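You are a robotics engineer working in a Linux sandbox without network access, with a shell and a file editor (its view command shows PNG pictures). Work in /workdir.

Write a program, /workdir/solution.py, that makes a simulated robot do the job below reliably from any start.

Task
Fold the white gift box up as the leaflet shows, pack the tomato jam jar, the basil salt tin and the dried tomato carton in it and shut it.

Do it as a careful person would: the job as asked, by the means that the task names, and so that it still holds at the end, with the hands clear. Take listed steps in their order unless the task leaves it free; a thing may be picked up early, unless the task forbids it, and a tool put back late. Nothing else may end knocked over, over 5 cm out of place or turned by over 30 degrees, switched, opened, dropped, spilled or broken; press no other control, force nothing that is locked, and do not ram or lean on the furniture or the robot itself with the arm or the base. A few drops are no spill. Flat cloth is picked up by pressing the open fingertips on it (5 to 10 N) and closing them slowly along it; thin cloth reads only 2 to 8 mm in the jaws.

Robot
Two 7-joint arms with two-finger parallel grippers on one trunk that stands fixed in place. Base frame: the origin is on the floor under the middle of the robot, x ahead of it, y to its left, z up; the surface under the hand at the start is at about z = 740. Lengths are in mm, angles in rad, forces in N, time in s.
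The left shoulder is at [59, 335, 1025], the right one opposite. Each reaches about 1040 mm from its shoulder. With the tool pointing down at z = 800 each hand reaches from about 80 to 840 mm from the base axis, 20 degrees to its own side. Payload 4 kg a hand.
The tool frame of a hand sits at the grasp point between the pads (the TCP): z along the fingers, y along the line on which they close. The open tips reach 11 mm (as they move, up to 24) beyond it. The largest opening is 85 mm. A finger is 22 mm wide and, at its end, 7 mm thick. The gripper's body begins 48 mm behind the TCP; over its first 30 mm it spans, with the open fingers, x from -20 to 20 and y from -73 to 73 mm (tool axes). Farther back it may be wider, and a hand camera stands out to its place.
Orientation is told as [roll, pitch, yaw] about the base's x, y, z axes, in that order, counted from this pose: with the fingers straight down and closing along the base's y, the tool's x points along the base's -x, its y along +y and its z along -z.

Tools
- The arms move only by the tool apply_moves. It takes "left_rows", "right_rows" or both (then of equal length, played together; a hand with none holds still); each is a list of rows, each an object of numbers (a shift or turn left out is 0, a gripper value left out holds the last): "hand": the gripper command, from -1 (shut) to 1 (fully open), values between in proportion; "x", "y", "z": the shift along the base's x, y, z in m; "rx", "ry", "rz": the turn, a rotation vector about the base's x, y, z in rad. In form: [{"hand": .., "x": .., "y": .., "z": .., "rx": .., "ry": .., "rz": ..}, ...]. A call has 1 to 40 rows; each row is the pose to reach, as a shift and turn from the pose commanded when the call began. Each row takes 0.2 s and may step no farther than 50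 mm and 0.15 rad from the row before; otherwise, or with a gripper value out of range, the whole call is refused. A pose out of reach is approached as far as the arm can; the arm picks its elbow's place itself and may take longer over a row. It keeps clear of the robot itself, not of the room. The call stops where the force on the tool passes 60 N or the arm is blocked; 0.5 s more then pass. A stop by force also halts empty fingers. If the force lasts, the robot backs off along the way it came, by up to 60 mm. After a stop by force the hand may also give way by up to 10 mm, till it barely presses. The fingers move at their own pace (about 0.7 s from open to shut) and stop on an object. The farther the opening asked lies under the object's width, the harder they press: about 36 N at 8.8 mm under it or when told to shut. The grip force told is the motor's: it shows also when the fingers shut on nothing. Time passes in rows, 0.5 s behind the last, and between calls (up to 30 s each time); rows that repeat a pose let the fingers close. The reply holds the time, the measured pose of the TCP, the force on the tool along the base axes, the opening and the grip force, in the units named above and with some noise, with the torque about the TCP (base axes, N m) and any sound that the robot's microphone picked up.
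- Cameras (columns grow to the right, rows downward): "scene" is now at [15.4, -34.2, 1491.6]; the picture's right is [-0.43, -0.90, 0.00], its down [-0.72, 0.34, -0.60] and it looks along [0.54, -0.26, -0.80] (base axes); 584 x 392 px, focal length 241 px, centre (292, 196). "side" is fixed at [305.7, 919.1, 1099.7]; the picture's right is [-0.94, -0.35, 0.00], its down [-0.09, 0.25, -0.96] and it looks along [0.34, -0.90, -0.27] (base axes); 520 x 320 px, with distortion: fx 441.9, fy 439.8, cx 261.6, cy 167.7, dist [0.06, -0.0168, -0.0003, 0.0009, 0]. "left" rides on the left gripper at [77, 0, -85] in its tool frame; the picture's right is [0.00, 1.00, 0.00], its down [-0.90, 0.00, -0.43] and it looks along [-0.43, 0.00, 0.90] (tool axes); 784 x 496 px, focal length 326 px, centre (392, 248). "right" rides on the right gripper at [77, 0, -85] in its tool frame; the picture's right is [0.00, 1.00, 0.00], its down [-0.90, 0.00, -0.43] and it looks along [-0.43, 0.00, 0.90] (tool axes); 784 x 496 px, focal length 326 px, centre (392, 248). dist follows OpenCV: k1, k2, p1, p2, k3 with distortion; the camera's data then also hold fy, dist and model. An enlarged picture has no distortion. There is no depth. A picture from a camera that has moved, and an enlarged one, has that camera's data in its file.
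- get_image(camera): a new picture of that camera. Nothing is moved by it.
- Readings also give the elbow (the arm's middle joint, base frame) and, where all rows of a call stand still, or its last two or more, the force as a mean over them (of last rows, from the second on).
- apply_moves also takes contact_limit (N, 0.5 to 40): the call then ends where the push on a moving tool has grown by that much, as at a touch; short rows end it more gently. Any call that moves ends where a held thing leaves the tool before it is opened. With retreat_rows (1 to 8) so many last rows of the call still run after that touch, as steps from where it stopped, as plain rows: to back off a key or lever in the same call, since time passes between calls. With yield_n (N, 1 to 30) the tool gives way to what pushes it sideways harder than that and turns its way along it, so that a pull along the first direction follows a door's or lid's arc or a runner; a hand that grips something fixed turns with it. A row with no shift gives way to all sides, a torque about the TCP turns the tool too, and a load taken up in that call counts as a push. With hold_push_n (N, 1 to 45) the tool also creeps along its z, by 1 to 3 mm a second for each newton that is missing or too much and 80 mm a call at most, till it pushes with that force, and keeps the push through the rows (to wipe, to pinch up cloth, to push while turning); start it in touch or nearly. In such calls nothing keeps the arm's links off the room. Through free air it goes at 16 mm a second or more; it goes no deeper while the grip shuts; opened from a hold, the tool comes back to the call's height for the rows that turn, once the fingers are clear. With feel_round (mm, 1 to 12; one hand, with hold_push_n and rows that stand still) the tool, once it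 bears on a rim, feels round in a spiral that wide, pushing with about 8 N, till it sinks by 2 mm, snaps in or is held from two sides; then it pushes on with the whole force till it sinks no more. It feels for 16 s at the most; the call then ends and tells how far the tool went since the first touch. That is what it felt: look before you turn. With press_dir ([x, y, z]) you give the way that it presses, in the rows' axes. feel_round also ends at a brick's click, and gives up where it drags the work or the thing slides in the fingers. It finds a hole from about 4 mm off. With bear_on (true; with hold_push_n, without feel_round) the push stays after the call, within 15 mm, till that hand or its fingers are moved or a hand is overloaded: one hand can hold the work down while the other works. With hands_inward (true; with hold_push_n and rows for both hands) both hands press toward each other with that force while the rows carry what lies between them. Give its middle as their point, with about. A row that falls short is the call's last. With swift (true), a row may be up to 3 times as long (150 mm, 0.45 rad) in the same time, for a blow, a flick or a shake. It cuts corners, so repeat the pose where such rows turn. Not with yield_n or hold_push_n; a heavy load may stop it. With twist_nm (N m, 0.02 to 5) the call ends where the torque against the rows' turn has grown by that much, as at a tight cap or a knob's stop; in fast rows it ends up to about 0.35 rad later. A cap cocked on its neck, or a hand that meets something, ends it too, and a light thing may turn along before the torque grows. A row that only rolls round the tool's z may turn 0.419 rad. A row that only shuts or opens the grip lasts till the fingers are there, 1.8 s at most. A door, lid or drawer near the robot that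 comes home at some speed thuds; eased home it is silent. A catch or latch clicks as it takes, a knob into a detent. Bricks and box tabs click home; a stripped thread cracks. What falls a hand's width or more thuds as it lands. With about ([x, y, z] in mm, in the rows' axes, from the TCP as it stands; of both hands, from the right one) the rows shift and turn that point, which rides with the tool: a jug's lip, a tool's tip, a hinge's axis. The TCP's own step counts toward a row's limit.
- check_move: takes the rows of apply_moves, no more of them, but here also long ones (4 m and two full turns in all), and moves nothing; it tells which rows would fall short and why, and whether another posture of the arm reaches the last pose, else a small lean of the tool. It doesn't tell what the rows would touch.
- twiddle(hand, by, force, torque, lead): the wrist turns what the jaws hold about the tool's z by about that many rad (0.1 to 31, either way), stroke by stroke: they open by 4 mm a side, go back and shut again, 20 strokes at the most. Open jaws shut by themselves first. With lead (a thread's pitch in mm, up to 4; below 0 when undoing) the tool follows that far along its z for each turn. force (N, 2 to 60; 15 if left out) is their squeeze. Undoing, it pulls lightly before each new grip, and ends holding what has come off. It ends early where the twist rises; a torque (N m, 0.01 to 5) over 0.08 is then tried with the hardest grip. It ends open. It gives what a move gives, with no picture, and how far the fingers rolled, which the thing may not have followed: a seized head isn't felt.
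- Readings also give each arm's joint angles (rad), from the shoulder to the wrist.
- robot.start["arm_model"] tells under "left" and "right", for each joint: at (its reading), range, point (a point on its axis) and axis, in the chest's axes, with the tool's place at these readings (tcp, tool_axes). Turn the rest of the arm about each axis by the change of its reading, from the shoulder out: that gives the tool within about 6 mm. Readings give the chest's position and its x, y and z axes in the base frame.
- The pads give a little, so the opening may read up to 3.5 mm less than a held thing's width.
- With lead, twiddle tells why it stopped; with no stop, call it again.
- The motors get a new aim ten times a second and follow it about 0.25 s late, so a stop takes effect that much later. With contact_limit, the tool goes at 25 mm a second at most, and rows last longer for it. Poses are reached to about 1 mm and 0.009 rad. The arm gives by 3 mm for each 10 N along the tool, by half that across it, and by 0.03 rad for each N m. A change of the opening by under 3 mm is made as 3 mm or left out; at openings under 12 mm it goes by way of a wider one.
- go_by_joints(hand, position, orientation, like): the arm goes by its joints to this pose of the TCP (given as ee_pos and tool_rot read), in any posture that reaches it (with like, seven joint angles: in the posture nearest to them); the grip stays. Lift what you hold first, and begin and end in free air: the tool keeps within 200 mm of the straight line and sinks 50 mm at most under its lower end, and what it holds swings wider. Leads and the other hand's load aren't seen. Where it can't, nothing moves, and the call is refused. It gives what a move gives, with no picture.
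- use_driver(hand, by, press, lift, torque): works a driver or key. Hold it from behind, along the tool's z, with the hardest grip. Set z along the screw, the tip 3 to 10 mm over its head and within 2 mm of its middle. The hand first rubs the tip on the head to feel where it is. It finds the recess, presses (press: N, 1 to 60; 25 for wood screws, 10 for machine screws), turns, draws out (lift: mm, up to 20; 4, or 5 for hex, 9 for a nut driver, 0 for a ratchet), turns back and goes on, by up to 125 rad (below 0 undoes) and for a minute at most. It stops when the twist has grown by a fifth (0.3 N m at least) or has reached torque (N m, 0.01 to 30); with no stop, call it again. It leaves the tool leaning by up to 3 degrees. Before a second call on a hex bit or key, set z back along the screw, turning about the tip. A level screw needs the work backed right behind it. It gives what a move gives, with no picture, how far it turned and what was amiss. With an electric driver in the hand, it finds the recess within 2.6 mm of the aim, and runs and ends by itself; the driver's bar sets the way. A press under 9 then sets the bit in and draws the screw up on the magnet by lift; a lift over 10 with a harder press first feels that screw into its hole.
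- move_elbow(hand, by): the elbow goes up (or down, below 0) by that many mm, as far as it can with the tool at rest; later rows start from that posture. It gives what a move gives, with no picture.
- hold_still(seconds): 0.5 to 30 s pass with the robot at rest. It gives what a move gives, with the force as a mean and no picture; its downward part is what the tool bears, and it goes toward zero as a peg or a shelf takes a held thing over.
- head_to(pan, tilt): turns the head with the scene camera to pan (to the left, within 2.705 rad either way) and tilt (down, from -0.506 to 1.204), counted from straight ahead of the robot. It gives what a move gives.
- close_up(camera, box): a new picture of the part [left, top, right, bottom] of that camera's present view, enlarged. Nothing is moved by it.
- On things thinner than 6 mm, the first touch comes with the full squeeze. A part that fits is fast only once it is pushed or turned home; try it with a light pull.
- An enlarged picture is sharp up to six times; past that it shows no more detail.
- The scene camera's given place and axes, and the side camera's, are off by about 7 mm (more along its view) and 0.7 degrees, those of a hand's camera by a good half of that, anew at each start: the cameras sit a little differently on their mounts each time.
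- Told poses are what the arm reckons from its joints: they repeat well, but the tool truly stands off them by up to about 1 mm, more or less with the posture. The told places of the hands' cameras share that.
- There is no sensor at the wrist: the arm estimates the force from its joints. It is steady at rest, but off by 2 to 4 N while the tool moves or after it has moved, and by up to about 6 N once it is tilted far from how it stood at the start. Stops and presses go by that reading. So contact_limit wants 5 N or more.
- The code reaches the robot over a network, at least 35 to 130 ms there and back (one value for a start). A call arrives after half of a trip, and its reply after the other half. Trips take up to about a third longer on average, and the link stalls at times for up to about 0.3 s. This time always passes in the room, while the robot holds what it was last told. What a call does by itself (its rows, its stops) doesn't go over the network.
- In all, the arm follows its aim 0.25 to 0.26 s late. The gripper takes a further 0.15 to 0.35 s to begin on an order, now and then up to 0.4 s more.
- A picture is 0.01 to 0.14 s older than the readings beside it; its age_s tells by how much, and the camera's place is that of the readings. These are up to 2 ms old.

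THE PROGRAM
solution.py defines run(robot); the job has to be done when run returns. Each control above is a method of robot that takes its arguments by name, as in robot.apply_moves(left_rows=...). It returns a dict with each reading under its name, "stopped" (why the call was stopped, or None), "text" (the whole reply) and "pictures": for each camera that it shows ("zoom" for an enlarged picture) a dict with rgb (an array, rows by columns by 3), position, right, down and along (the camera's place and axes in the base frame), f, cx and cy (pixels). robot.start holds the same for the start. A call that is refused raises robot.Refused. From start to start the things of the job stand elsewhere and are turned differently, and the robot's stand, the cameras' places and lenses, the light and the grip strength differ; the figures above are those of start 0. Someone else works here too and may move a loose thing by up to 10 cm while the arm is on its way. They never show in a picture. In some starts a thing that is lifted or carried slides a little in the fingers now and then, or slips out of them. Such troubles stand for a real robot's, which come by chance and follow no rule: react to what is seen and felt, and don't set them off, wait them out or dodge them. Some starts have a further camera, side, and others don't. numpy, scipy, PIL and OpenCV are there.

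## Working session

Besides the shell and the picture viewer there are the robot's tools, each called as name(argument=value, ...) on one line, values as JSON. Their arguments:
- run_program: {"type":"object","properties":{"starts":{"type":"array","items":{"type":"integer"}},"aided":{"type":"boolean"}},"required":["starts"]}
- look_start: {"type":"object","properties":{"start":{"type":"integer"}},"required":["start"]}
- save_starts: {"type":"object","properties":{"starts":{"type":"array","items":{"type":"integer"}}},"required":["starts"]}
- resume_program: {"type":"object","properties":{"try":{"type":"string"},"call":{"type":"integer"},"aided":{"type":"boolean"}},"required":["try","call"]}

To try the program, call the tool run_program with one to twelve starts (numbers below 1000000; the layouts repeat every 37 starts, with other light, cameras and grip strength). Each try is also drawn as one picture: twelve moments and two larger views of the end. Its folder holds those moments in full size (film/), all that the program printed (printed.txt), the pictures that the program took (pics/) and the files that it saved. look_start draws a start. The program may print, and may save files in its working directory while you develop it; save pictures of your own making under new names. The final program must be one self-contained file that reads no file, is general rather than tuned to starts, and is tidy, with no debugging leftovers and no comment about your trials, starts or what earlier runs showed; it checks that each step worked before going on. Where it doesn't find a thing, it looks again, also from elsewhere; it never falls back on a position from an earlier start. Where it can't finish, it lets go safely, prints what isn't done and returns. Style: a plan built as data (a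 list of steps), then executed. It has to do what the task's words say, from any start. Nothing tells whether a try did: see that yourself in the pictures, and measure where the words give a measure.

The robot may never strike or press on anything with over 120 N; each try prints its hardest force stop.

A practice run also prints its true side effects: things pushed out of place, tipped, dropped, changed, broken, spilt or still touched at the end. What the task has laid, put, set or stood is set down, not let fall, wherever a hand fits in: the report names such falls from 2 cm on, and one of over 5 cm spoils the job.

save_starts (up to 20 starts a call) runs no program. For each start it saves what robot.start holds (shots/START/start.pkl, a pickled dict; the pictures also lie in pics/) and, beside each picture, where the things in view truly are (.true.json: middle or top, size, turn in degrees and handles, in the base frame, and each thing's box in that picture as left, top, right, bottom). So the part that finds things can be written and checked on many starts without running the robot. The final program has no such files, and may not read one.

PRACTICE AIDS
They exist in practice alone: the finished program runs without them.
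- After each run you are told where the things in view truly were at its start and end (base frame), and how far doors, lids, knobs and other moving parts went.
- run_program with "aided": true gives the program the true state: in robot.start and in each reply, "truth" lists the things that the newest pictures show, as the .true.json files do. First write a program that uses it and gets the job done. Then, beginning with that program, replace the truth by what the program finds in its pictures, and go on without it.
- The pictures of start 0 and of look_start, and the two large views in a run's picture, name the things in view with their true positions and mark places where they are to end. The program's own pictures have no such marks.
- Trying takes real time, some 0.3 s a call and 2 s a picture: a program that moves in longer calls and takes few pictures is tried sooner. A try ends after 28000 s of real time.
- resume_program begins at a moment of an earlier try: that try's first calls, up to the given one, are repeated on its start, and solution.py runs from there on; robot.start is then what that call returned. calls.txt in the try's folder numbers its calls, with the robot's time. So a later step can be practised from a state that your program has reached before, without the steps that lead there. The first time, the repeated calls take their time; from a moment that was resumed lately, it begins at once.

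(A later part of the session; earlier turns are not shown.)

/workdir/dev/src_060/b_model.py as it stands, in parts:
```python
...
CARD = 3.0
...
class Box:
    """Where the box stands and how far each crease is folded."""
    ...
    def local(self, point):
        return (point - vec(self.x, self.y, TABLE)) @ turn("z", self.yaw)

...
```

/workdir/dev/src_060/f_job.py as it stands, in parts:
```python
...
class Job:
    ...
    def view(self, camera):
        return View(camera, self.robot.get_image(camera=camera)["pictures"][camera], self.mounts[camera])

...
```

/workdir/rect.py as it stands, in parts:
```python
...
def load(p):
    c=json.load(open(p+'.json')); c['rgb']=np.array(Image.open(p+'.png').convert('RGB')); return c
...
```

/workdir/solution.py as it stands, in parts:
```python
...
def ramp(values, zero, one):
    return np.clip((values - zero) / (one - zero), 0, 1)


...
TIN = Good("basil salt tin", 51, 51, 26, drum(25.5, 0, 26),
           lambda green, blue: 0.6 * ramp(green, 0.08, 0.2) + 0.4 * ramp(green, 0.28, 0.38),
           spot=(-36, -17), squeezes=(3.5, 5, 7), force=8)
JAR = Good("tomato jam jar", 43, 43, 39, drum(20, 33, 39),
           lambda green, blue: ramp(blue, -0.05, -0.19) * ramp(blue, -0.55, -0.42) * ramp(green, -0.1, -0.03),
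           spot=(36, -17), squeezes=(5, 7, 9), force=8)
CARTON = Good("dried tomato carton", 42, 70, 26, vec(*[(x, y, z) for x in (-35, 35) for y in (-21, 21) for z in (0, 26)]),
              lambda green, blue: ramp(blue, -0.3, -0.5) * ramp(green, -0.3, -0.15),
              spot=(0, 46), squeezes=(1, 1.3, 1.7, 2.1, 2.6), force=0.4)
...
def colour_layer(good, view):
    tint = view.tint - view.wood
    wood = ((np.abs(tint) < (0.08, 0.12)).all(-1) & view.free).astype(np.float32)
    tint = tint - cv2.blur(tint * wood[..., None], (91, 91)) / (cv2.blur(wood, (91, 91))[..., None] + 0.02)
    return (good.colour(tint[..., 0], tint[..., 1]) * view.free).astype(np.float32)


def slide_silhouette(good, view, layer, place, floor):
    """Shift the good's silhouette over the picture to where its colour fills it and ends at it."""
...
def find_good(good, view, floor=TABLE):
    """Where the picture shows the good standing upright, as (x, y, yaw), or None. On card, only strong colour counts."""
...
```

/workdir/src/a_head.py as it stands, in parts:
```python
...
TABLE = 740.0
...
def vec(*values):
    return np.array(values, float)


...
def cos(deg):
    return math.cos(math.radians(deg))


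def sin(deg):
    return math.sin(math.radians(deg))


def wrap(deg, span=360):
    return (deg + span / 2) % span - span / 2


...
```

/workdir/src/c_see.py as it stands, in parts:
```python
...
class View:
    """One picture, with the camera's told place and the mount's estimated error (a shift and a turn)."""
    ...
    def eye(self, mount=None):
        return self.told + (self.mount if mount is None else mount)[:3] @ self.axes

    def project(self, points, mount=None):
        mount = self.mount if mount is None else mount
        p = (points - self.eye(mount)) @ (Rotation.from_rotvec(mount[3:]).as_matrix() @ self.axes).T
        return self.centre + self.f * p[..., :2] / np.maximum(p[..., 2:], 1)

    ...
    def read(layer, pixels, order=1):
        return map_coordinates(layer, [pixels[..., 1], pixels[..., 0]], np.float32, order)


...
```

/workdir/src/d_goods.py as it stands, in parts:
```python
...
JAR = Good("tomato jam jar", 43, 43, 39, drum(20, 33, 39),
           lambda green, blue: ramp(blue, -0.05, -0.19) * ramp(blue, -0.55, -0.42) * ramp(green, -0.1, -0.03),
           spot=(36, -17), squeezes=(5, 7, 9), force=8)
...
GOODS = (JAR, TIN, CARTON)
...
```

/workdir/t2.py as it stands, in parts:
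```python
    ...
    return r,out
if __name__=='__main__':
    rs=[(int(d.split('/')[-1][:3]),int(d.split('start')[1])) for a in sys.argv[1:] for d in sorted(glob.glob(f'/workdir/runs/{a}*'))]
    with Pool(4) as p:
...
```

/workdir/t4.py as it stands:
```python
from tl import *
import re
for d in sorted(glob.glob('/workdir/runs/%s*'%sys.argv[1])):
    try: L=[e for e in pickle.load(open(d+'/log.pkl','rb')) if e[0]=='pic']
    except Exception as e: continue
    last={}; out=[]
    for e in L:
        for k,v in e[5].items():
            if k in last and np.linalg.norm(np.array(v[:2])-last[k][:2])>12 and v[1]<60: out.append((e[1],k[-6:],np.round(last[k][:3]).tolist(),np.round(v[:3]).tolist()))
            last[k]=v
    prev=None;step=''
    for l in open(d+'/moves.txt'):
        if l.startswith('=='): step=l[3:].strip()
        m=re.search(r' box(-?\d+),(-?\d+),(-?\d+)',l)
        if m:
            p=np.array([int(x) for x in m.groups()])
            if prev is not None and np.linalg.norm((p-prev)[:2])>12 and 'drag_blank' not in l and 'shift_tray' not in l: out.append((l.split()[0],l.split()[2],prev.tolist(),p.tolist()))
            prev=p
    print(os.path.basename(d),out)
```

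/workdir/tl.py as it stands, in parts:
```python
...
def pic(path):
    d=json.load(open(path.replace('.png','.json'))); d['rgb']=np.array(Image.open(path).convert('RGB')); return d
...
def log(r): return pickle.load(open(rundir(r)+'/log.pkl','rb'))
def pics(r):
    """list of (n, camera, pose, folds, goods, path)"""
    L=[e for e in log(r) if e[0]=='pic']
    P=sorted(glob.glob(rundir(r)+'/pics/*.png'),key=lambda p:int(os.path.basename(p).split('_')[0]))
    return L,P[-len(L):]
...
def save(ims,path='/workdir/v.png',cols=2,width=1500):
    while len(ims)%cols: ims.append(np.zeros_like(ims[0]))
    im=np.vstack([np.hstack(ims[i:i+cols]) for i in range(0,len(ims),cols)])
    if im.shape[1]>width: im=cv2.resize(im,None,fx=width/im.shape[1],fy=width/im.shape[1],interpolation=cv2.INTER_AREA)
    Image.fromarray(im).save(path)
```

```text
truly, at the end (base frame, mm): white gift box middle [551.0, 167.0, 741.0], turned 90.0 degrees; tomato jam jar middle [565.0, 205.0, 762.0], turned 173.0 degrees; white gift box inside top [549.0, 167.0, 743.0], turned 90.0 degrees; basil salt tin middle [566.0, 133.0, 756.0], turned 39.0 degrees; dried tomato carton middle [502.0, 167.0, 756.0], turned 89.0 degrees; white gift box left lid wing middle [547.0, 86.0, 770.0], turned to 92.5 degrees (shut 90.0, open 0.0); white gift box right lid wing middle [546.0, 248.0, 770.0], turned to 92.7 degrees (shut 90.0, open 0.0); white gift box left side middle [551.0, 81.0, 766.0], turned to 89.3 degrees (shut 90.0, open 0.0); white gift box right side middle [550.0, 254.0, 766.0], turned to 89.3 degrees (shut 90.0, open 0.0); white gift box lid middle [544.0, 167.0, 788.0], turned to 93.0 degrees (shut 90.0, open 0.0); white gift box left back ear middle [473.0, 107.0, 766.0], turned to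 89.4 degrees (shut 90.0, open 0.0); white gift box right back ear middle [472.0, 227.0, 766.0], turned to 89.7 degrees (shut 90.0, open 0.0); white gift box right front ear middle [629.0, 225.0, 766.0], turned to 89.6 degrees (shut 90.0, open 0.0); white gift box left front ear middle [629.0, 110.0, 766.0], turned to 89.6 degrees (shut 90.0, open 0.0); white gift box wall top middle [629.0, 168.0, 790.0], turned to 84.2 degrees (shut 90.0, open 0.0); white gift box lid flap middle [621.0, 168.0, 767.0], turned to 86.8 degrees (shut 90.0, open 0.0)
truly, parts that move: white gift box right side turns from 90 (shut) to 0 (open) degrees: 0 at the start, 0 to 161 on the way, 89.3 at the end; white gift box right front ear turns from 90 (shut) to 0 (open) degrees: -0 at the start, -77.7 to 168.4 on the way, 89.6 at the end; white gift box front wall turns from 90 (shut) to 0 (open) degrees: -0 at the start, -0.1 to 90.7 on the way, 89.4 at the end; white gift box right back ear turns from 90 (shut) to 0 (open) degrees: 0 at the start, -77.7 to 172 on the way, 89.7 at the end; white gift box wall top turns from 90 (shut) to 0 (open) degrees: -0 at the start, -0 to 88.2 on the way, 84.2 at the end; white gift box back wall turns from 90 (shut) to 0 (open) degrees: -0 at the start, -2.3 to 90.5 on the way, 87.9 at the end; white gift box inner wall turns from 90 (shut) to 0 (open) degrees: 0 at the start, 0 to 125.2 on the way, 94.9 at the end; white gift box left side turns from 90 (shut) to 0 (open) degrees: 0 at the start, 0 to 155.4 on the way, 89.3 at the end
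The box is folded, packed and shut.

start 137: the program ran to its end; ended at 674 s after 337 calls; force stops 0; side effects: none; picture: runs/064_start137/film.png
truly, at the start (base frame, mm): white gift box middle [598.0, 114.0, 741.0], turned 51.0 degrees; tomato jam jar middle [423.0, -32.0, 759.0], turned -132.0 degrees; white gift box inside top [596.0, 115.0, 743.0], turned 51.0 degrees; basil salt tin middle [833.0, -208.0, 753.0], turned 10.0 degrees; dried tomato carton middle [782.0, -107.0, 753.0], turned 11.0 degrees; white gift box left front ear middle [611.0, -39.0, 741.0], turned to -0.0 degrees (shut 90.0, open 0.0); white gift box left side middle [527.0, 29.0, 741.0], turned to 0.0 degrees (shut 90.0, open 0.0); white gift box lid middle [438.0, 245.0, 741.0], turned to 0.0 degrees (shut 90.0, open 0.0); white gift box back wall middle [516.0, 181.0, 741.0], turned to -0.0 degrees (shut 90.0, open 0.0); white gift box right lid wing middle [500.0, 325.0, 741.0], turned to 0.0 degrees (shut 90.0, open 0.0); white gift box right back ear middle [586.0, 266.0, 741.0], turned to 0.0 degrees (shut 90.0, open 0.0); white gift box left lid wing middle [372.0, 169.0, 741.0], turned to 0.0 degrees (shut 90.0, open 0.0); white gift box lid flap middle [364.0, 306.0, 741.0], turned to 0.0 degrees (shut 90.0, open 0.0); white gift box left back ear middle [446.0, 96.0, 741.0], turned to 0.0 degrees (shut 90.0, open 0.0); white gift box front wall middle [679.0, 47.0, 741.0], turned to -0.0 degrees (shut 90.0, open 0.0); white gift box wall top middle [701.0, 30.0, 741.0], turned to -0.0 degrees (shut 90.0, open 0.0)
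truly, at the end (base frame, mm): white gift box middle [550.0, 175.0, 741.0], turned 90.0 degrees; tomato jam jar middle [567.0, 215.0, 762.0], turned -102.0 degrees; white gift box inside top [549.0, 175.0, 743.0], turned 90.0 degrees; basil salt tin middle [566.0, 143.0, 756.0], turned 70.0 degrees; dried tomato carton middle [504.0, 179.0, 756.0], turned 89.0 degrees; white gift box right lid wing middle [547.0, 257.0, 771.0], turned to 92.5 degrees (shut 90.0, open 0.0); white gift box left lid wing middle [546.0, 94.0, 771.0], turned to 92.4 degrees (shut 90.0, open 0.0); white gift box right side middle [551.0, 262.0, 766.0], turned to 89.2 degrees (shut 90.0, open 0.0); white gift box left side middle [550.0, 89.0, 766.0], turned to 89.2 degrees (shut 90.0, open 0.0); white gift box lid middle [543.0, 175.0, 789.0], turned to 92.7 degrees (shut 90.0, open 0.0); white gift box left back ear middle [472.0, 116.0, 766.0], turned to 89.8 degrees (shut 90.0, open 0.0); white gift box right back ear middle [472.0, 235.0, 766.0], turned to 89.7 degrees (shut 90.0, open 0.0); white gift box right front ear middle [629.0, 233.0, 766.0], turned to 89.6 degrees (shut 90.0, open 0.0); white gift box left front ear middle [629.0, 118.0, 766.0], turned to 89.6 degrees (shut 90.0, open 0.0); white gift box wall top middle [629.0, 175.0, 790.0], turned to 82.1 degrees (shut 90.0, open 0.0); white gift box lid flap middle [621.0, 175.0, 769.0], turned to 87.0 degrees (shut 90.0, open 0.0)
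truly, parts that move: white gift box left front ear turns from 90 (shut) to 0 (open) degrees: -0 at the start, -71 to 167.2 on the way, 89.6 at the end; white gift box left side turns from 90 (shut) to 0 (open) degrees: 0 at the start, 0 to 159.7 on the way, 89.2 at the end; white gift box lid turns from 90 (shut) to 0 (open) degrees: 0 at the start, -0.9 to 92.7 on the way, 92.7 at the end; white gift box back wall turns from 90 (shut) to 0 (open) degrees: -0 at the start, -1.4 to 90.5 on the way, 87.6 at the end; white gift box right lid wing turns from 90 (shut) to 0 (open) degrees: 0 at the start, 0 to 172 on the way, 92.5 at the end; white gift box right back ear turns from 90 (shut) to 0 (open) degrees: 0 at the start, -76.3 to 172 on the way, 89.7 at the end; white gift box left lid wing turns from 90 (shut) to 0 (open) degrees: 0 at the start, 0 to 172 on the way, 92.4 at the end; white gift box lid flap turns from 90 (shut) to 0 (open) degrees: 0 at the start, 0 to 106.5 on the way, 87 at the end
The box is folded, packed and shut.
```

```bash
cd /workdir
F='s/ L\[[^]]*\] e[0-9.]+ f\[[^]]*\]( o[0-9.]+\/[0-9]+)?//; s/ box[-0-9,]+//'
cd runs; sed -n '/== pack the tomato/,$p' 064_start122/moves.txt | sed -E "$F" | head -14 | cut -c1-150; for p in "113 275" "130 286" "133 339" "117 288"; do set -- $p; echo "# $1"; grep -B3 -A9 "^$2 " 064_start$1/moves.txt | sed -E "$F" | cut -c1-130; done; cd ..; python3 t4.py 064; for d in runs/064_*; do echo $d $(grep -v " x1" $d/steps.txt | cut -c1-50 | tr '\n' '|') $(grep -o "elb-[0-9]*" $d/moves.txt | sort -t- -k2 -n | tail -1); done
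```

```text
== pack the tomato jam jar
219 t=498.4 pack:1232 R[-80.5,56.0,150.4] e0.5 f[-2,0,0] elb-116
224 t=505.5 pick:1164 R[-447.1,-72.1,111.4] e0.4 f[-1,0,0] o67.7/0 elb-244
227 t=508.0 pick:1164 R[-461.3,-90.5,111.9] e0.3 f[0,1,0] o67.7/0 elb-249
232 t=514.5 hunt:1139 R[-330.5,67.8,189.9] e1.0 f[1,-1,2] o60.9/0 elb-262
236 t=519.2 pick:1164 R[-462.5,-95.4,111.7] e0.5 f[-2,0,1] o67.7/0 elb-258
241 t=525.1 hunt:1139 R[-329.3,68.5,190.2] e0.7 f[0,-2,2] o60.9/0 elb-266
245 t=529.2 pick:1164 R[-462.4,-96.1,111.6] e1.0 f[0,0,2] o67.7/0 elb-268
250 t=535.8 hunt:1139 R[-330.0,67.7,189.4] e1.1 f[-1,0,0] o60.4/0 elb-273
254 t=540.6 pick:1164 R[-462.6,-95.8,111.5] e0.9 f[-1,1,2] o67.7/0 elb-280
256 t=542.0 back_off:638 R[-462.6,-95.7,111.4] e0.1 f[-1,1,2] o67.7/0 elb-280
257 t=543.6 back_off:638 R[-462.6,-95.6,111.5] e0.0 f[-1,0,1] o79.6/0 elb-280
258 t=545.7 back_off:638 R[-458.6,-84.2,159.7] e1.0 f[0,0,0] o79.6/0 elb-282
264 t=555.0 views_of_box:675 R[-80.5,53.9,149.5] e1.4 f[0,1,-1] elb-141
# 113
266 t=563.2 pack:1232 R[-80.0,56.0,150.8] e1.2 f[2,0,-1] elb-122
272 t=571.9 pick:1164 R[-374.1,105.4,103.4] e1.1 f[-1,-1,0] o75.6/0 elb-305
274 t=573.3 pick:1172 R[-362.9,89.9,56.9] e1.0 f[-2,-1,-2] o75.6/0 elb-298
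275 t=576.0 pick:1173 R[-356.2,81.1,19.0] e0.0 f[-1,0,2] o76.0/0 elb-297 stopped in row 11 (right hand): the force on the tool cha
276 t=577.2 back_off:638 R[-356.0,81.4,19.2] e0.4 f[0,-1,2] o75.6/0 elb-297
277 t=579.2 back_off:638 R[-356.4,81.4,18.0] e1.1 f[1,0,0] o85.0/0 elb-297
278 t=581.2 back_off:638 R[-364.6,92.1,66.8] e1.3 f[1,-1,-2] o85.0/0 elb-301
285 t=592.8 views_of_box:675 R[-80.8,56.0,149.2] e1.3 f[-1,-1,-1] elb-124
  look 548,170,90.2  err -0.9,0.8,0.2 FL:61!55 ag344/380
288 t=596.3 pack:1232 R[-80.7,55.8,149.5] e0.9 f[-1,-2,-1] elb-124
294 t=604.9 pick:1164 R[-372.1,99.6,102.1] e1.3 f[-1,0,-2] o74.9/0 elb-304
297 t=607.3 pick:1164 R[-345.5,158.9,102.1] e1.1 f[1,0,-1] o75.2/0 elb-305
299 t=608.6 pick:1172 R[-335.1,150.3,55.2] e1.2 f[0,0,-1] o75.2/0 elb-294
# 130
277 t=565.0 pack:1232 R[-80.0,57.5,150.0] e0.3 f[0,-1,0] elb-109
283 t=573.6 pick:1164 R[-328.5,-13.3,102.1] e0.7 f[1,-2,0] o66.7/0 elb-238
285 t=574.8 pick:1172 R[-325.0,-27.1,55.6] e0.7 f[0,-1,0] o66.7/0 elb-230
286 t=577.4 pick:1173 R[-322.0,-35.9,20.7] e0.0 f[1,-2,2] o66.7/0 elb-223 stopped in row 10 (right hand): the force on the tool ch
287 t=578.6 back_off:638 R[-322.0,-35.9,20.8] e0.1 f[1,-2,2] o66.7/1 elb-224
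288 t=580.1 back_off:638 R[-322.1,-35.7,20.2] e0.6 f[1,-2,0] o78.8/0 elb-224
289 t=582.1 back_off:638 R[-327.0,-24.1,68.3] e1.1 f[1,-1,0] o78.8/0 elb-233
296 t=592.3 views_of_box:675 R[-81.6,57.2,149.2] e1.8 f[0,-1,0] elb-108
  look 549,169,91.7  err -1.8,1.5,0.7 FL:65!55 ag315/374
299 t=595.6 pack:1232 R[-81.3,57.2,149.4] e1.6 f[1,-1,0] elb-108
305 t=604.0 pick:1164 R[-330.7,-15.7,101.8] e1.6 f[0,-2,-1] o66.7/0 elb-243
308 t=606.4 pick:1164 R[-384.2,-29.0,101.6] e1.6 f[1,-1,0] o66.7/0 elb-280
310 t=607.6 pick:1172 R[-380.2,-40.3,55.7] e0.9 f[1,-2,-1] o66.7/0 elb-275
# 133
335 t=662.1 pack:1232 R[-78.7,54.3,149.8] e1.3 f[-2,-2,0] elb-116
336 t=666.3 pick:1164 R[0.4,86.9,101.9] e1.4 f[-3,1,-1] o54.3/0 elb-44
338 t=667.6 pick:1172 R[-11.3,59.1,58.9] e1.2 f[-1,2,-1] o54.3/0 elb-33
339 t=670.1 pick:1173 R[-12.0,50.6,27.0] e0.0 f[-1,2,3] o54.7/1 elb-24 stopped in row 10 (right hand): the force on the tool chang
340 t=671.3 back_off:638 R[-12.0,50.6,27.0] e0.0 f[-1,2,3] o54.7/0 elb-24
341 t=672.8 back_off:638 R[-12.3,50.7,26.4] e0.7 f[-1,1,-1] o66.9/0 elb-24
342 t=674.8 back_off:638 R[-11.9,63.7,75.2] e0.6 f[-1,-1,-2] o66.9/0 elb-38
343 t=680.6 views_of_box:675 R[-79.8,54.8,149.7] e0.4 f[-2,-1,-1] elb-115
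  look 549,169,89.7  err -1.2,0.3,-0.3 FL:61!55 ag331/373
346 t=683.9 pack:1232 R[-79.8,54.6,149.9] e0.4 f[-2,-1,0] elb-115
347 t=690.5 pick:1164 R[-38.5,48.1,101.6] e1.0 f[-4,0,1] o54.3/0 elb-163
349 t=691.6 pick:1172 R[-25.0,47.7,59.1] e0.6 f[-4,1,1] o54.3/0 elb-148
350 t=694.6 pick:1173 R[-11.4,47.2,8.1] e0.9 f[-4,1,0] o54.3/0 elb-126
# 117
284 t=586.1 pick:1164 R[-315.2,70.8,102.3] e1.0 f[-2,-1,1] o66.5/0 elb-240
286 t=587.3 pick:1172 R[-314.7,54.9,56.0] e1.0 f[-2,0,1] o66.5/0 elb-215
287 t=590.2 pick:1173 R[-311.6,42.0,5.9] e0.7 f[-1,0,1] o66.5/0 elb-199
288 t=592.4 pick:1177 R[-311.2,42.1,6.4] e0.0 f[-1,0,0] o41.3/1 elb-201 stopped in row 4 (right hand): the held thing left the too
292 t=596.9 pick:1180 R[-311.4,42.8,6.1] e0.3 f[-1,0,-1] o50.0/0 elb-201
293 t=598.7 pick:1177 R[-311.5,42.9,5.1] e0.9 f[-1,0,0] o41.3/1 elb-201
297 t=603.6 pick:1180 R[-311.5,42.8,6.2] e0.4 f[0,0,-1] o50.4/0 elb-201
298 t=605.4 pick:1177 R[-311.4,42.6,5.9] e0.1 f[1,-1,-1] o40.9/1 elb-201
302 t=609.9 carry:1203 R[-312.0,42.2,51.6] e0.9 f[-3,0,-2] o40.9/1 elb-215
310 t=620.6 carry:1204 R[0.2,45.9,71.5] e0.5 f[-2,0,0] o40.9/0 elb-111
311 t=622.1 set_down:1186 R[0.0,46.3,22.6] e0.7 f[-1,0,-1] o40.9/1 elb-102
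312 t=623.7 set_down:1187 R[0.0,46.3,8.7] e0.6 f[0,-1,0] o40.9/1 elb-99
313 t=625.5 set_down:1189 R[0.0,46.3,8.7] e0.6 f[0,-1,0] o51.4/0 elb-99
064_start113 [(286, 'lt tin', [469.0, -187.0, 753.0], [407.0, -158.0, 753.0])]
064_start117 []
064_start120 []
064_start122 []
064_start126 []
064_start128 []
064_start129 []
064_start130 [(297, 'carton', [597.0, -149.0, 753.0], [611.0, -202.0, 753.0])]
064_start133 []
064_start134 []
064_start135 []
064_start137 []
runs/064_start113 42 t=87 to the work place x4 look 491,171,86.7 |320 t=643 the basil salt tin x2 look 548,170,90.2| elb-332
runs/064_start117 elb-301
runs/064_start120 42 t=85 to the work place x4 look 491,172,86.3 | elb-332
runs/064_start122 553 t=906 the tomato jam jar x6 look 549,170,89.9| elb-353
runs/064_start126 elb-304
runs/064_start128 49 t=99 to the work place x5 look 487,171,88.1 | elb-347
runs/064_start129 49 t=94 to the work place x5 look 487,171,87.7 | elb-331
runs/064_start130 331 t=641 ried tomato carton x2 look 549,168,91.7| elb-310
runs/064_start133 364 t=716 ried tomato carton x4 look 549,169,89.7| elb-321
runs/064_start134 42 t=86 to the work place x4 look 486,171,87.8 | elb-344
runs/064_start135 27 t=57 to the work place x2 look 493,168,94.5 | elb-300
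runs/064_start137 28 t=57 to the work place x2 look 488,176,88.1 | elb-315
```

```bash
cd /workdir; F='s/ L\[[^]]*\] e[0-9.]+ f\[[^]]*\]( o[0-9.]+\/[0-9]+)?//; s/ box[-0-9,]+//'
sed -n '/== pack the dried/,/== shut/p' runs/064_start133/moves.txt | sed -E "$F" | cut -c1-110 | grep -v "back_off\|views_of"; cat > t3.py <<'E'
from t2 import *
def show(r,ns,good):
    L,P=pics(r); ims=[]
    mounts=[e for e in log(r) if e[0]=='look'][-1][4]
    for e,p in zip(L,P):
        if e[2]=='right' and ns[0]<=e[1]<=ns[1]:
            pc=pic(p); v=View(e[2],pc,mounts[e[2]])
            res=[find_good(good,v,TABLE+f) for f in (CARD,0)]
            print(e[1],[None if x is None else np.round(x).tolist() for x in res],e[5][good.name],np.round(v.wood,2))
            ims.append((e[1],pc['rgb'],colour_layer(good,v)))
    return ims
a=show((64,133),(295,362),CARTON)
b=show((64,122),(220,240),JAR)
pickle.dump((a,b),open('/tmp/ab.pkl','wb'))
E
python3 t3.py
```

```text
== pack the dried tomato carton
286 t=578.8 pack:1232 R[-79.6,53.9,150.1] e0.7 f[-4,-1,0] elb-114
292 t=588.1 pick:1164 R[-311.0,-174.0,102.1] e0.8 f[-1,1,-1] o65.9/0 elb-247
294 t=589.2 pick:1172 R[-296.0,-180.1,55.7] e1.4 f[-1,0,-1] o65.9/0 elb-230
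295 t=592.2 pick:1173 R[-290.4,-191.7,5.4] e1.4 f[0,1,-1] o65.9/0 elb-221
296 t=594.0 pick:1177 R[-290.4,-192.5,5.8] e0.7 f[-2,1,-2] o41.6/1 elb-221
300 t=599.3 carry:1203 R[-289.9,-193.2,51.9] e1.1 f[-2,1,-2] o41.6/1 elb-224
307 t=608.3 carry:1204 R[1.4,46.1,71.4] e1.0 f[-3,-1,-1] o41.6/1 elb-134
308 t=609.9 set_down:1186 R[1.4,45.8,21.9] e1.3 f[-3,1,-1] o41.6/1 elb-125
309 t=611.4 set_down:1187 R[1.4,45.9,8.3] e1.0 f[-3,-2,1] o41.6/1 elb-122
310 t=613.2 set_down:1189 R[1.3,45.9,8.3] e0.9 f[-3,-2,0] o51.7/0 elb-122
311 t=615.2 set_down:1190 R[-11.8,46.0,111.9] e0.6 f[-2,0,-2] o51.7/0 elb-152
  look 549,169,89.7  err -0.9,0.3,-0.3 FL:60!55 ag334/379
316 t=626.7 pack:1232 R[-79.1,54.6,150.0] e0.8 f[-2,0,-1] elb-119
317 t=633.2 pick:1164 R[-11.8,47.3,102.2] e1.2 f[-1,0,0] o53.6/0 elb-146
319 t=634.4 pick:1172 R[2.7,47.9,58.9] e1.0 f[-2,-2,0] o53.6/0 elb-129
320 t=637.3 pick:1173 R[16.6,47.5,8.0] e1.6 f[-3,0,0] o53.6/0 elb-110
321 t=639.1 pick:1177 R[16.6,47.4,8.3] e1.5 f[-4,0,0] o41.6/1 elb-110
325 t=643.0 carry:1203 R[16.6,47.7,19.2] e1.5 f[-3,0,-1] o41.2/1 elb-112
326 t=644.6 carry:1204 R[1.7,45.5,19.7] e1.4 f[-2,1,-2] o41.2/0 elb-122
327 t=645.4 set_down:1186 R[1.5,45.5,22.3] e1.3 f[-3,1,-1] o41.2/1 elb-123
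328 t=646.9 set_down:1187 R[1.8,45.8,9.0] e1.3 f[-1,0,0] o41.2/1 elb-120
329 t=648.7 set_down:1189 R[1.8,45.8,9.0] e1.3 f[-1,1,0] o51.1/0 elb-120
330 t=650.6 set_down:1190 R[-11.1,45.8,111.8] e1.4 f[-3,0,-1] o51.1/0 elb-150
  look 549,169,89.7  err -0.9,0.2,-0.3 FL:61!55 ag330/375
335 t=662.1 pack:1232 R[-78.7,54.3,149.8] e1.3 f[-2,-2,0] elb-116
336 t=666.3 pick:1164 R[0.4,86.9,101.9] e1.4 f[-3,1,-1] o54.3/0 elb-44
338 t=667.6 pick:1172 R[-11.3,59.1,58.9] e1.2 f[-1,2,-1] o54.3/0 elb-33
339 t=670.1 pick:1173 R[-12.0,50.6,27.0] e0.0 f[-1,2,3] o54.7/1 elb-24 stopped in row 10 (right hand): the for
  look 549,169,89.7  err -1.2,0.3,-0.3 FL:61!55 ag331/373
346 t=683.9 pack:1232 R[-79.8,54.6,149.9] e0.4 f[-2,-1,0] elb-115
347 t=690.5 pick:1164 R[-38.5,48.1,101.6] e1.0 f[-4,0,1] o54.3/0 elb-163
349 t=691.6 pick:1172 R[-25.0,47.7,59.1] e0.6 f[-4,1,1] o54.3/0 elb-148
350 t=694.6 pick:1173 R[-11.4,47.2,8.1] e0.9 f[-4,1,0] o54.3/0 elb-126
351 t=696.4 pick:1177 R[-11.5,46.9,8.4] e0.7 f[-4,0,1] o42.0/0 elb-126
355 t=700.5 carry:1203 R[-11.8,47.9,19.6] e0.7 f[-3,1,-2] o42.0/1 elb-129
356 t=702.0 carry:1204 R[0.6,45.8,18.7] e1.2 f[-4,2,0] o42.0/0 elb-121
357 t=702.8 set_down:1186 R[0.3,45.8,22.7] e0.4 f[-2,1,-2] o42.0/0 elb-122
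358 t=704.4 set_down:1187 R[0.6,45.9,8.3] e0.7 f[-1,-1,0] o42.0/1 elb-119
359 t=706.1 set_down:1189 R[0.6,45.9,8.3] e0.7 f[-2,-1,0] o50.7/0 elb-119
360 t=708.1 set_down:1190 R[-12.0,46.5,111.9] e0.7 f[-2,0,-2] o50.7/0 elb-148
  look 549,169,89.7  err -1.3,0.4,-0.3 FL:61!55 ag331/377
== shut the lid
312 [[502.0, 182.0, 90.0], [502.0, 181.0, 90.0]] (503.0, 170.0, 756.0, -90.0, 0) [-0.29 -0.42]
315 [[502.0, 171.0, 93.0], [502.0, 173.0, 93.0]] (503.0, 170.0, 756.0, -90.0, 0) [-0.31 -0.44]
318 [[502.0, 184.0, 90.0], [502.0, 183.0, 90.0]] (503.0, 170.0, 756.0, -90.0, 0) [-0.29 -0.42]
331 [[487.0, 169.0, 0.0], [503.0, 182.0, 90.0]] (503.0, 156.0, 756.0, -90.0, 0) [-0.29 -0.42]
334 [[503.0, 156.0, 90.0], [503.0, 158.0, 90.0]] (503.0, 156.0, 756.0, -90.0, 0) [-0.31 -0.44]
337 [[502.0, 156.0, 87.0], [502.0, 156.0, 90.0]] (503.0, 156.0, 756.0, -90.0, 0) [-0.29 -0.4 ]
345 [[505.0, 157.0, 90.0], [503.0, 159.0, 90.0]] (503.0, 156.0, 756.0, -90.0, 0) [-0.31 -0.44]
348 [[502.0, 157.0, 90.0], [502.0, 156.0, 87.0]] (503.0, 156.0, 756.0, -90.0, 0) [-0.3  -0.44]
361 [[502.0, 181.0, 90.0], [502.0, 181.0, 90.0]] (503.0, 168.0, 756.0, -90.0, 0) [-0.29 -0.42]
225 [[665.0, -298.0, 0.0], [663.0, -299.0, 0.0]] (666.0, -299.0, 759.0, -117.0, 0) [-0.23 -0.42]
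228 [None, None] (666.0, -299.0, 759.0, -117.0, 0) [-0.23 -0.42]
233 [[666.0, -299.0, 0.0], [668.0, -301.0, 0.0]] (666.0, -299.0, 759.0, -117.0, 0) [-0.24 -0.43]
237 [None, None] (666.0, -299.0, 759.0, -117.0, 0) [-0.23 -0.42]
```

```bash
cd /workdir; python3 - <<'E'
from tl import *
a,b=pickle.load(open('/tmp/ab.pkl','rb'))
def two(x,box): 
    l,t,r,bt=box
    return [cv2.resize(x[1][t:bt,l:r],None,fx=2,fy=2),cv2.resize(np.dstack([(x[2][t:bt,l:r]*255).astype(np.uint8)]*3),None,fx=2,fy=2)]
a={x[0]:x for x in a}; b={x[0]:x for x in b}
B=(250,100,550,330)
save(two(a[312],B)+two(a[331],B)+two(b[225],B)+two(b[228],B),cols=4,width=1600)
E
```

```text
(no output)
```

View /workdir/v.png

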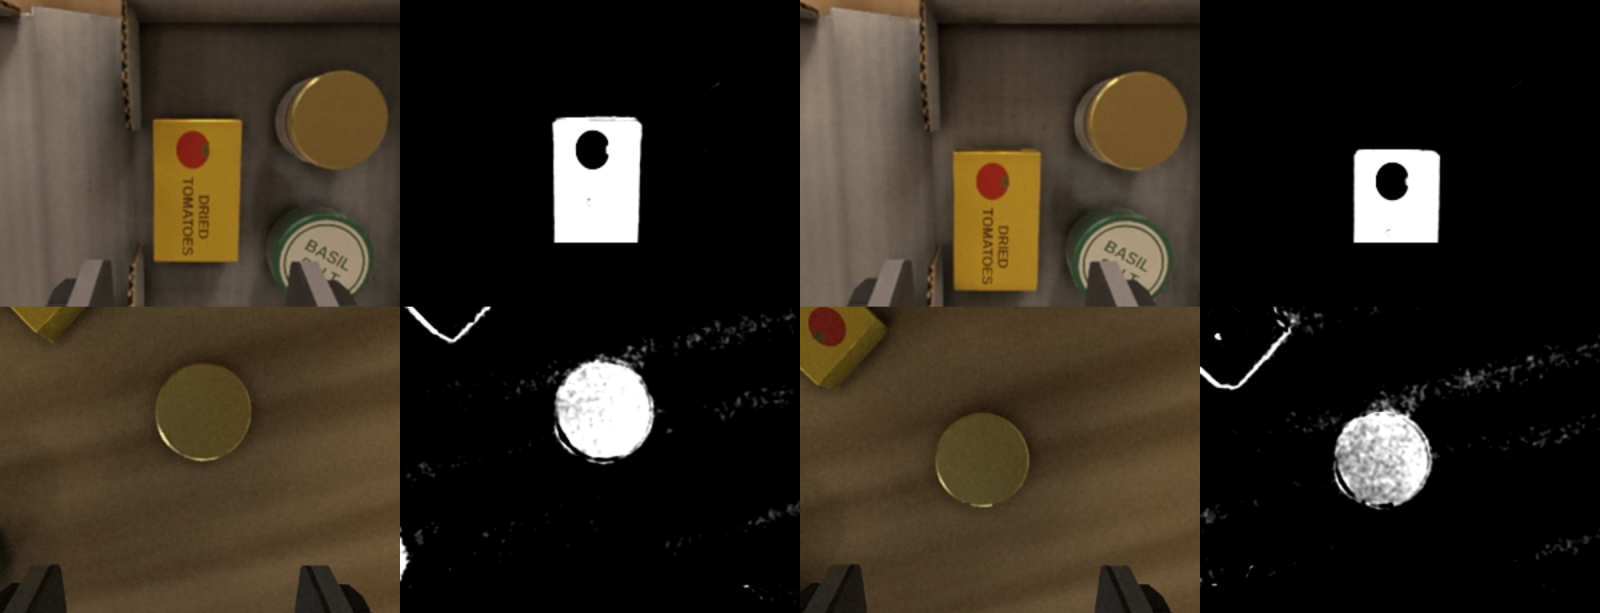

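```bash
cd /workdir; cat > t5.py <<'E'
from t2 import *
def tints(view):
    tint = view.tint - view.wood
    wood = ((np.abs(tint) < (0.08, 0.12)).all(-1) & view.free).astype(np.float32)
    return tint - cv2.blur(tint * wood[..., None], (91, 91)) / (cv2.blur(wood, (91, 91))[..., None] + 0.02)
def one(r):
    L,P=pics(r); out=[]
    mounts=[e for e in log(r) if e[0]=='look'][-1][4]
    for e,p in zip(L,P):
        g=e[5].get(JAR.name)
        if g is None: continue
        pc=pic(p); v=View(e[2],pc,mounts[e[2]])
        top=vec(g[0],g[1],g[2]+19); px=v.project(top); d=(top-v.eye())@v.axes[2]
        if not(20<px[0]<v.blue.shape[1]-20 and 20<px[1]<270 and d>50): continue
        if g[2]>760 and e[4]['lid']>20: continue
        t=tints(v); ring=lambda r,z:v.project(np.array([vec(g[0]+r*cos(a),g[1]+r*sin(a),z) for a in range(0,360,10)]))
        pts=np.vstack([ring(k,top[2]) for k in (4,8,12)])
        out.append((r[1],e[1],('left','right','scene').index(e[2]),g[2]>760,d,*[np.median(v.read(t[...,k],pts)) for k in (0,1)],*v.wood,np.median(v.read(v.blue,pts))/np.median(v.blue)))
    return out
if __name__=='__main__':
    rs=[(int(d.split('/')[-1][:3]),int(d.split('start')[1])) for a in sys.argv[1:] for d in sorted(glob.glob(f'/workdir/runs/{a}*'))]
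    with Pool(4) as p: o=np.array([x for r in p.map(one,rs) for x in r],float)
    np.save('/tmp/jar.npy',o)
    import matplotlib; matplotlib.use('Agg'); import matplotlib.pyplot as pl
    f,ax=pl.subplots(1,2,figsize=(12,6))
    for k in (0,1):
        m=o[:,3]==k
        ax[k].scatter(o[m,5],o[m,6],c=np.where(o[m,4]<260,'r',np.where(o[m,2]==2,'g','b')),s=8); ax[k].grid(); ax[k].set_xlim(-.3,.3); ax[k].set_ylim(-.7,.4)
    pl.savefig('v.png',dpi=90)
E
python3 t5.py 057 060 064
```

```text
Traceback (most recent call last):
  File "/workdir/t5.py", line 24, in <module>
    import matplotlib; matplotlib.use('Agg'); import matplotlib.pyplot as pl
    ^^^^^^^^^^^^^^^^^
ModuleNotFoundError: No module named 'matplotlib'
```

View /workdir/v.png

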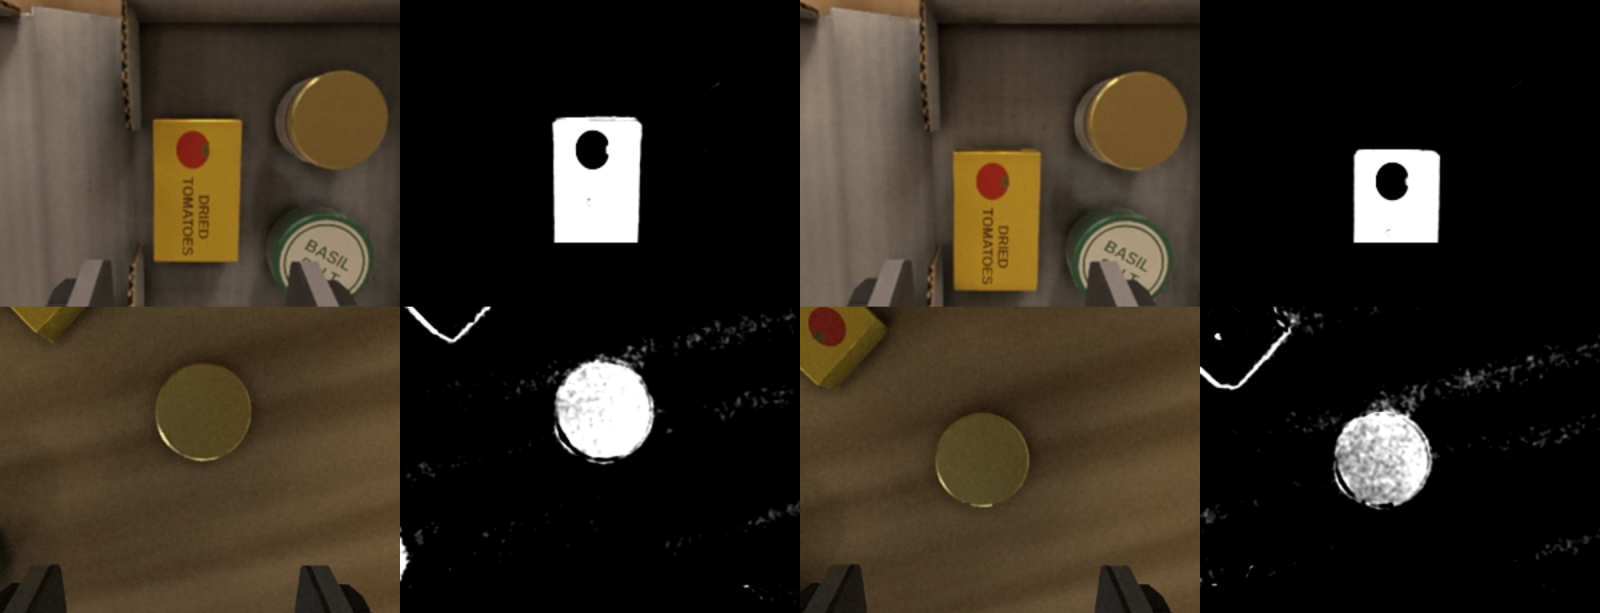

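```bash
cd /workdir; python3 - <<'E'
import numpy as np
np.set_printoptions(precision=2,suppress=True,linewidth=170)
o=np.load('/tmp/jar.npy')
for name,m in (('hover table',(o[:,3]==0)&(o[:,4]<260)&(o[:,2]==1)),('far table',(o[:,3]==0)&(o[:,4]>260)&(o[:,2]<2)),('scene',(o[:,2]==2)),('box near',(o[:,3]==1)&(o[:,4]<240)&(o[:,2]==1)),('box far',(o[:,3]==1)&(o[:,4]>240))):
    print(name,m.sum())
    for k,n in ((5,'green'),(6,'blue')): print('  ',n,np.percentile(o[m,k],[0,2,10,50,90,98,100]))
m=(o[:,3]==0)&(o[:,4]<260)&(o[:,2]==1)
x=o[m]; _,i=np.unique(x[:,0],return_index=True); print(x[i][:,[0,5,6,7,8,9]])
E
```

```text
hover table 71
   green [0.03 0.04 0.05 0.08 0.09 0.1  0.1 ]
   blue [-0.24 -0.22 -0.21 -0.17 -0.14 -0.13 -0.13]
far table 57
   green [0.02 0.02 0.02 0.02 0.05 0.06 0.07]
   blue [-0.25 -0.25 -0.24 -0.23 -0.2  -0.12 -0.11]
scene 59
   green [-0.02 -0.02  0.02  0.04  0.05  0.19  0.25]
   blue [-0.35 -0.33 -0.24 -0.21 -0.18  0.32  0.44]
box near 76
   green [-0.03 -0.03 -0.02  0.01  0.05  0.06  0.07]
   blue [-0.26 -0.26 -0.25 -0.22 -0.18 -0.16 -0.16]
box far 32
   green [-0.02 -0.02 -0.01 -0.    0.    0.02  0.05]
   blue [-0.27 -0.27 -0.25 -0.23 -0.22 -0.21 -0.21]
[[  1.     0.07  -0.19  -0.26  -0.37   0.83]
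 [  3.     0.08  -0.18  -0.26  -0.37   0.81]
 [  7.     0.08  -0.2   -0.26  -0.42   1.22]
 [ 10.     0.08  -0.18  -0.23  -0.43   0.75]
 [ 13.     0.04  -0.22  -0.26  -0.45   0.9 ]
 [ 16.     0.08  -0.17  -0.2   -0.34   1.04]
 [ 21.     0.06  -0.22  -0.32  -0.41   0.93]
 [ 25.     0.09  -0.16  -0.24  -0.39   0.95]
 [ 42.     0.05  -0.21  -0.25  -0.36   0.81]
 [ 45.     0.08  -0.17  -0.25  -0.48   0.85]
 [ 49.     0.07  -0.19  -0.26  -0.46   0.82]
 [ 51.     0.09  -0.14  -0.32  -0.46   0.99]
 [ 57.     0.05  -0.21  -0.31  -0.41   0.87]
 [113.     0.06  -0.2   -0.28  -0.44   0.82]
 [117.     0.09  -0.17  -0.36  -0.44   0.82]
 [120.     0.07  -0.19  -0.29  -0.41   0.96]
 [122.     0.05  -0.21  -0.23  -0.42   0.81]
 [126.     0.05  -0.21  -0.27  -0.45   0.78]
 [128.     0.04  -0.21  -0.27  -0.43   0.73]
 [129.     0.05  -0.21  -0.29  -0.49   0.93]
 [130.     0.06  -0.21  -0.27  -0.42   0.92]
 [133.     0.03  -0.24  -0.31  -0.46   0.68]
 [134.     0.07  -0.19  -0.28  -0.4    0.78]
 [135.     0.08  -0.18  -0.25  -0.38   0.65]
 [137.     0.08  -0.19  -0.23  -0.37   1.14]]
```

```bash
cd /workdir; cat > t5.py <<'E'
from t2 import *
def one(r):
    L,P=pics(r); out=[]
    lg=[e for e in log(r) if e[0]=='look']; mounts=lg[-1][4]
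    looks={n for e in lg for n in (e[1],e[1]-1)}
    for e,p in zip(L,P):
        if e[1] in looks and e[1]<200 or 12<e[1]<70 or e[4]['lid']>20: continue
        v=View(e[2],pic(p),mounts[e[2]] if e[1]>12 else np.zeros(6))
        for good in GOODS:
            g=e[5].get(good.name)
            if g is None: continue
            inbox=g[2]>TABLE+good.height/2+1.5
            c=vec(*g[:3]); px=v.project(c); d=(c-v.eye())@v.axes[2]
            if c[2]>TABLE+30: continue
            vis=40<px[0]<v.blue.shape[1]-40 and 40<px[1]<(240 if e[2]!='scene' else 380) and d>50
            res=None
            if e[1]<=12: res=find_good(good,v)
            else:
                box=Box(*e[3][:3])
                for f in (CARD,0):
                    q=find_good(good,v,TABLE+f)
                    if q is not None and (CARD if np.abs(box.local(vec(*q[:2],TABLE))[:2]).max()<84 else 0)==f: res=q; break
            err=-1 if res is None else np.hypot(*(res[:2]-c[:2]))
            out.append((r[1],e[1],('left','right','scene').index(e[2]),GOODS.index(good),inbox,vis,d,err,0 if res is None or good is not CARTON else wrap(res[2]-g[3],180)))
    return out
if __name__=='__main__':
    rs=[(int(d.split('/')[-1][:3]),int(d.split('start')[1])) for a in sys.argv[1:] for d in sorted(glob.glob(f'/workdir/runs/{a}*'))]
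    with Pool(4) as p: o=np.array([x for r in p.map(one,rs) for x in r],float)
    np.save('/tmp/goods.npy',o)
    for k,good in enumerate(GOODS):
        for name,m in (('near table',(o[:,6]<250)&(o[:,4]==0)&(o[:,2]==1)),('near box',(o[:,6]<250)&(o[:,4]==1)&(o[:,2]==1)),('far table',(o[:,6]>250)&(o[:,4]==0)&(o[:,2]<2)),('far box',(o[:,6]>250)&(o[:,4]==1)&(o[:,2]<2)),('scene',o[:,2]==2)):
            m=m&(o[:,3]==k)&(o[:,5]==1); f=m&(o[:,7]>=0)
            if f.any(): print(good.name[-6:],name,m.sum(),'missed',(m&~f).sum(),'err',np.round(np.percentile(o[f,7],[50,95,100]),1),'yaw',np.abs(o[f,8]).max())
        m=(o[:,3]==k)&(o[:,7]>35); print('   false',m.sum(),o[m][:8,[0,1,2,7]].astype(int).tolist())
E
echo OLD; python3 t5.py 060 064; sed -i 's/lambda green, blue: ramp(blue, -0.05, -0.19) \* ramp(blue, -0.55, -0.42) \* ramp(green, -0.1, -0.03),/lambda green, blue: ramp(green - blue, 0.07, 0.19) * ramp(np.abs(blue + 0.29), 0.26, 0.18) * ramp(green, -0.11, -0.05),/' src/d_goods.py; echo NEW; python3 t5.py 060 064 | head -6
```

```text
OLD
am jar near table 53 missed 30 err [2.  3.9 3.9] yaw 0.0
am jar near box 58 missed 5 err [2.1 4.  4.3] yaw 0.0
am jar far table 42 missed 0 err [3.5 8.4 9.5] yaw 0.0
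am jar far box 53 missed 0 err [2.4 3.5 3.8] yaw 0.0
am jar scene 42 missed 5 err [12.6 26.2 26.9] yaw 0.0
   false 1 [[120, 331, 1, 63]]
lt tin near table 26 missed 0 err [2.2 3.5 3.6] yaw 0.0
lt tin near box 17 missed 1 err [2.1 4.  4.3] yaw 0.0
lt tin far table 36 missed 0 err [1.2 5.2 8. ] yaw 0.0
lt tin far box 47 missed 38 err [1.  3.3 3.8] yaw 0.0
lt tin scene 42 missed 12 err [12.2 28.2 31.2] yaw 0.0
   false 0 []
carton near table 73 missed 0 err [1.5 3.3 4. ] yaw 3.0
carton near box 17 missed 0 err [2.8 8.9 9.9] yaw 3.0
carton far table 13 missed 0 err [ 4.2  8.6 10.2] yaw 3.0
carton far box 6 missed 0 err [1.5 3.1 3.5] yaw 3.0
carton scene 42 missed 1 err [11.1 27.2 29.1] yaw 14.0
   false 0 []
NEW
am jar near table 53 missed 0 err [1.9 3.6 3.8] yaw 0.0
am jar near box 58 missed 0 err [2.1 4.2 4.3] yaw 0.0
am jar far table 42 missed 0 err [3.4 8.2 9.7] yaw 0.0
am jar far box 53 missed 0 err [2.3 3.7 4.1] yaw 0.0
am jar scene 42 missed 4 err [12.9 24.7 27.9] yaw 0.0
   false 1 [[25, 208, 0, 157]]
```

```bash
cd /workdir; cat > t3.py <<'E'
from t2 import *
o=np.load('/tmp/goods.npy')
def get(s,n):
    r=(64 if s>100 else 60,int(s)); L,P=pics(r); mounts=[e for e in log(r) if e[0]=='look'][-1][4]
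    e,p=[(e,p) for e,p in zip(L,P) if e[1]==n][0]; pc=pic(p); return e,pc,View(e[2],pc,mounts[e[2]])
ims=[]
m=(o[:,6]<250)&(o[:,4]==1)&(o[:,2]==1)&(o[:,3]==1)&(o[:,5]==1)
sc=[]
for x in o[m]:
    e,pc,v=get(x[0],x[1]); g=e[5][TIN.name]; lay=ramp(colour_layer(TIN,v),0.6,1)
    s=slide_silhouette(TIN,v,lay,vec(g[0],g[1],0),743)[0]; sc.append(round(s,2))
    if x[7]<0 or len(ims)<2:
        ims+=[pc['rgb'][100:330,250:550],np.dstack([(lay[100:330,250:550]*255).astype(np.uint8)]*3)]
print(sc)
e,pc,v=get(25,208); q=find_good(JAR,v); print(q,e[5][JAR.name],v.project(vec(*q[:2],775)))
c=v.project(vec(*q[:2],775)).astype(int); t,l=np.clip(c[1]-115,0,266),np.clip(c[0]-150,0,484)
ims+=[pc['rgb'][t:t+230,l:l+300],np.dstack([(colour_layer(JAR,v)[t:t+230,l:l+300]*255).astype(np.uint8)]*3)]
save(ims,cols=6)
E
python3 t3.py
```

```text
[0.58, 0.55, 0.52, 0.55, 0.52, 0.54, 0.54, 0.56, 0.55, 0.61, 0.56, 0.57, 0.54, 0.4, 0.52, 0.55, 0.6]
[8.69143912e+02 7.88594123e-01 0.00000000e+00] (759.0, -112.0, 759.0, 126.0, 0) [720.99692622 374.10697713]
```

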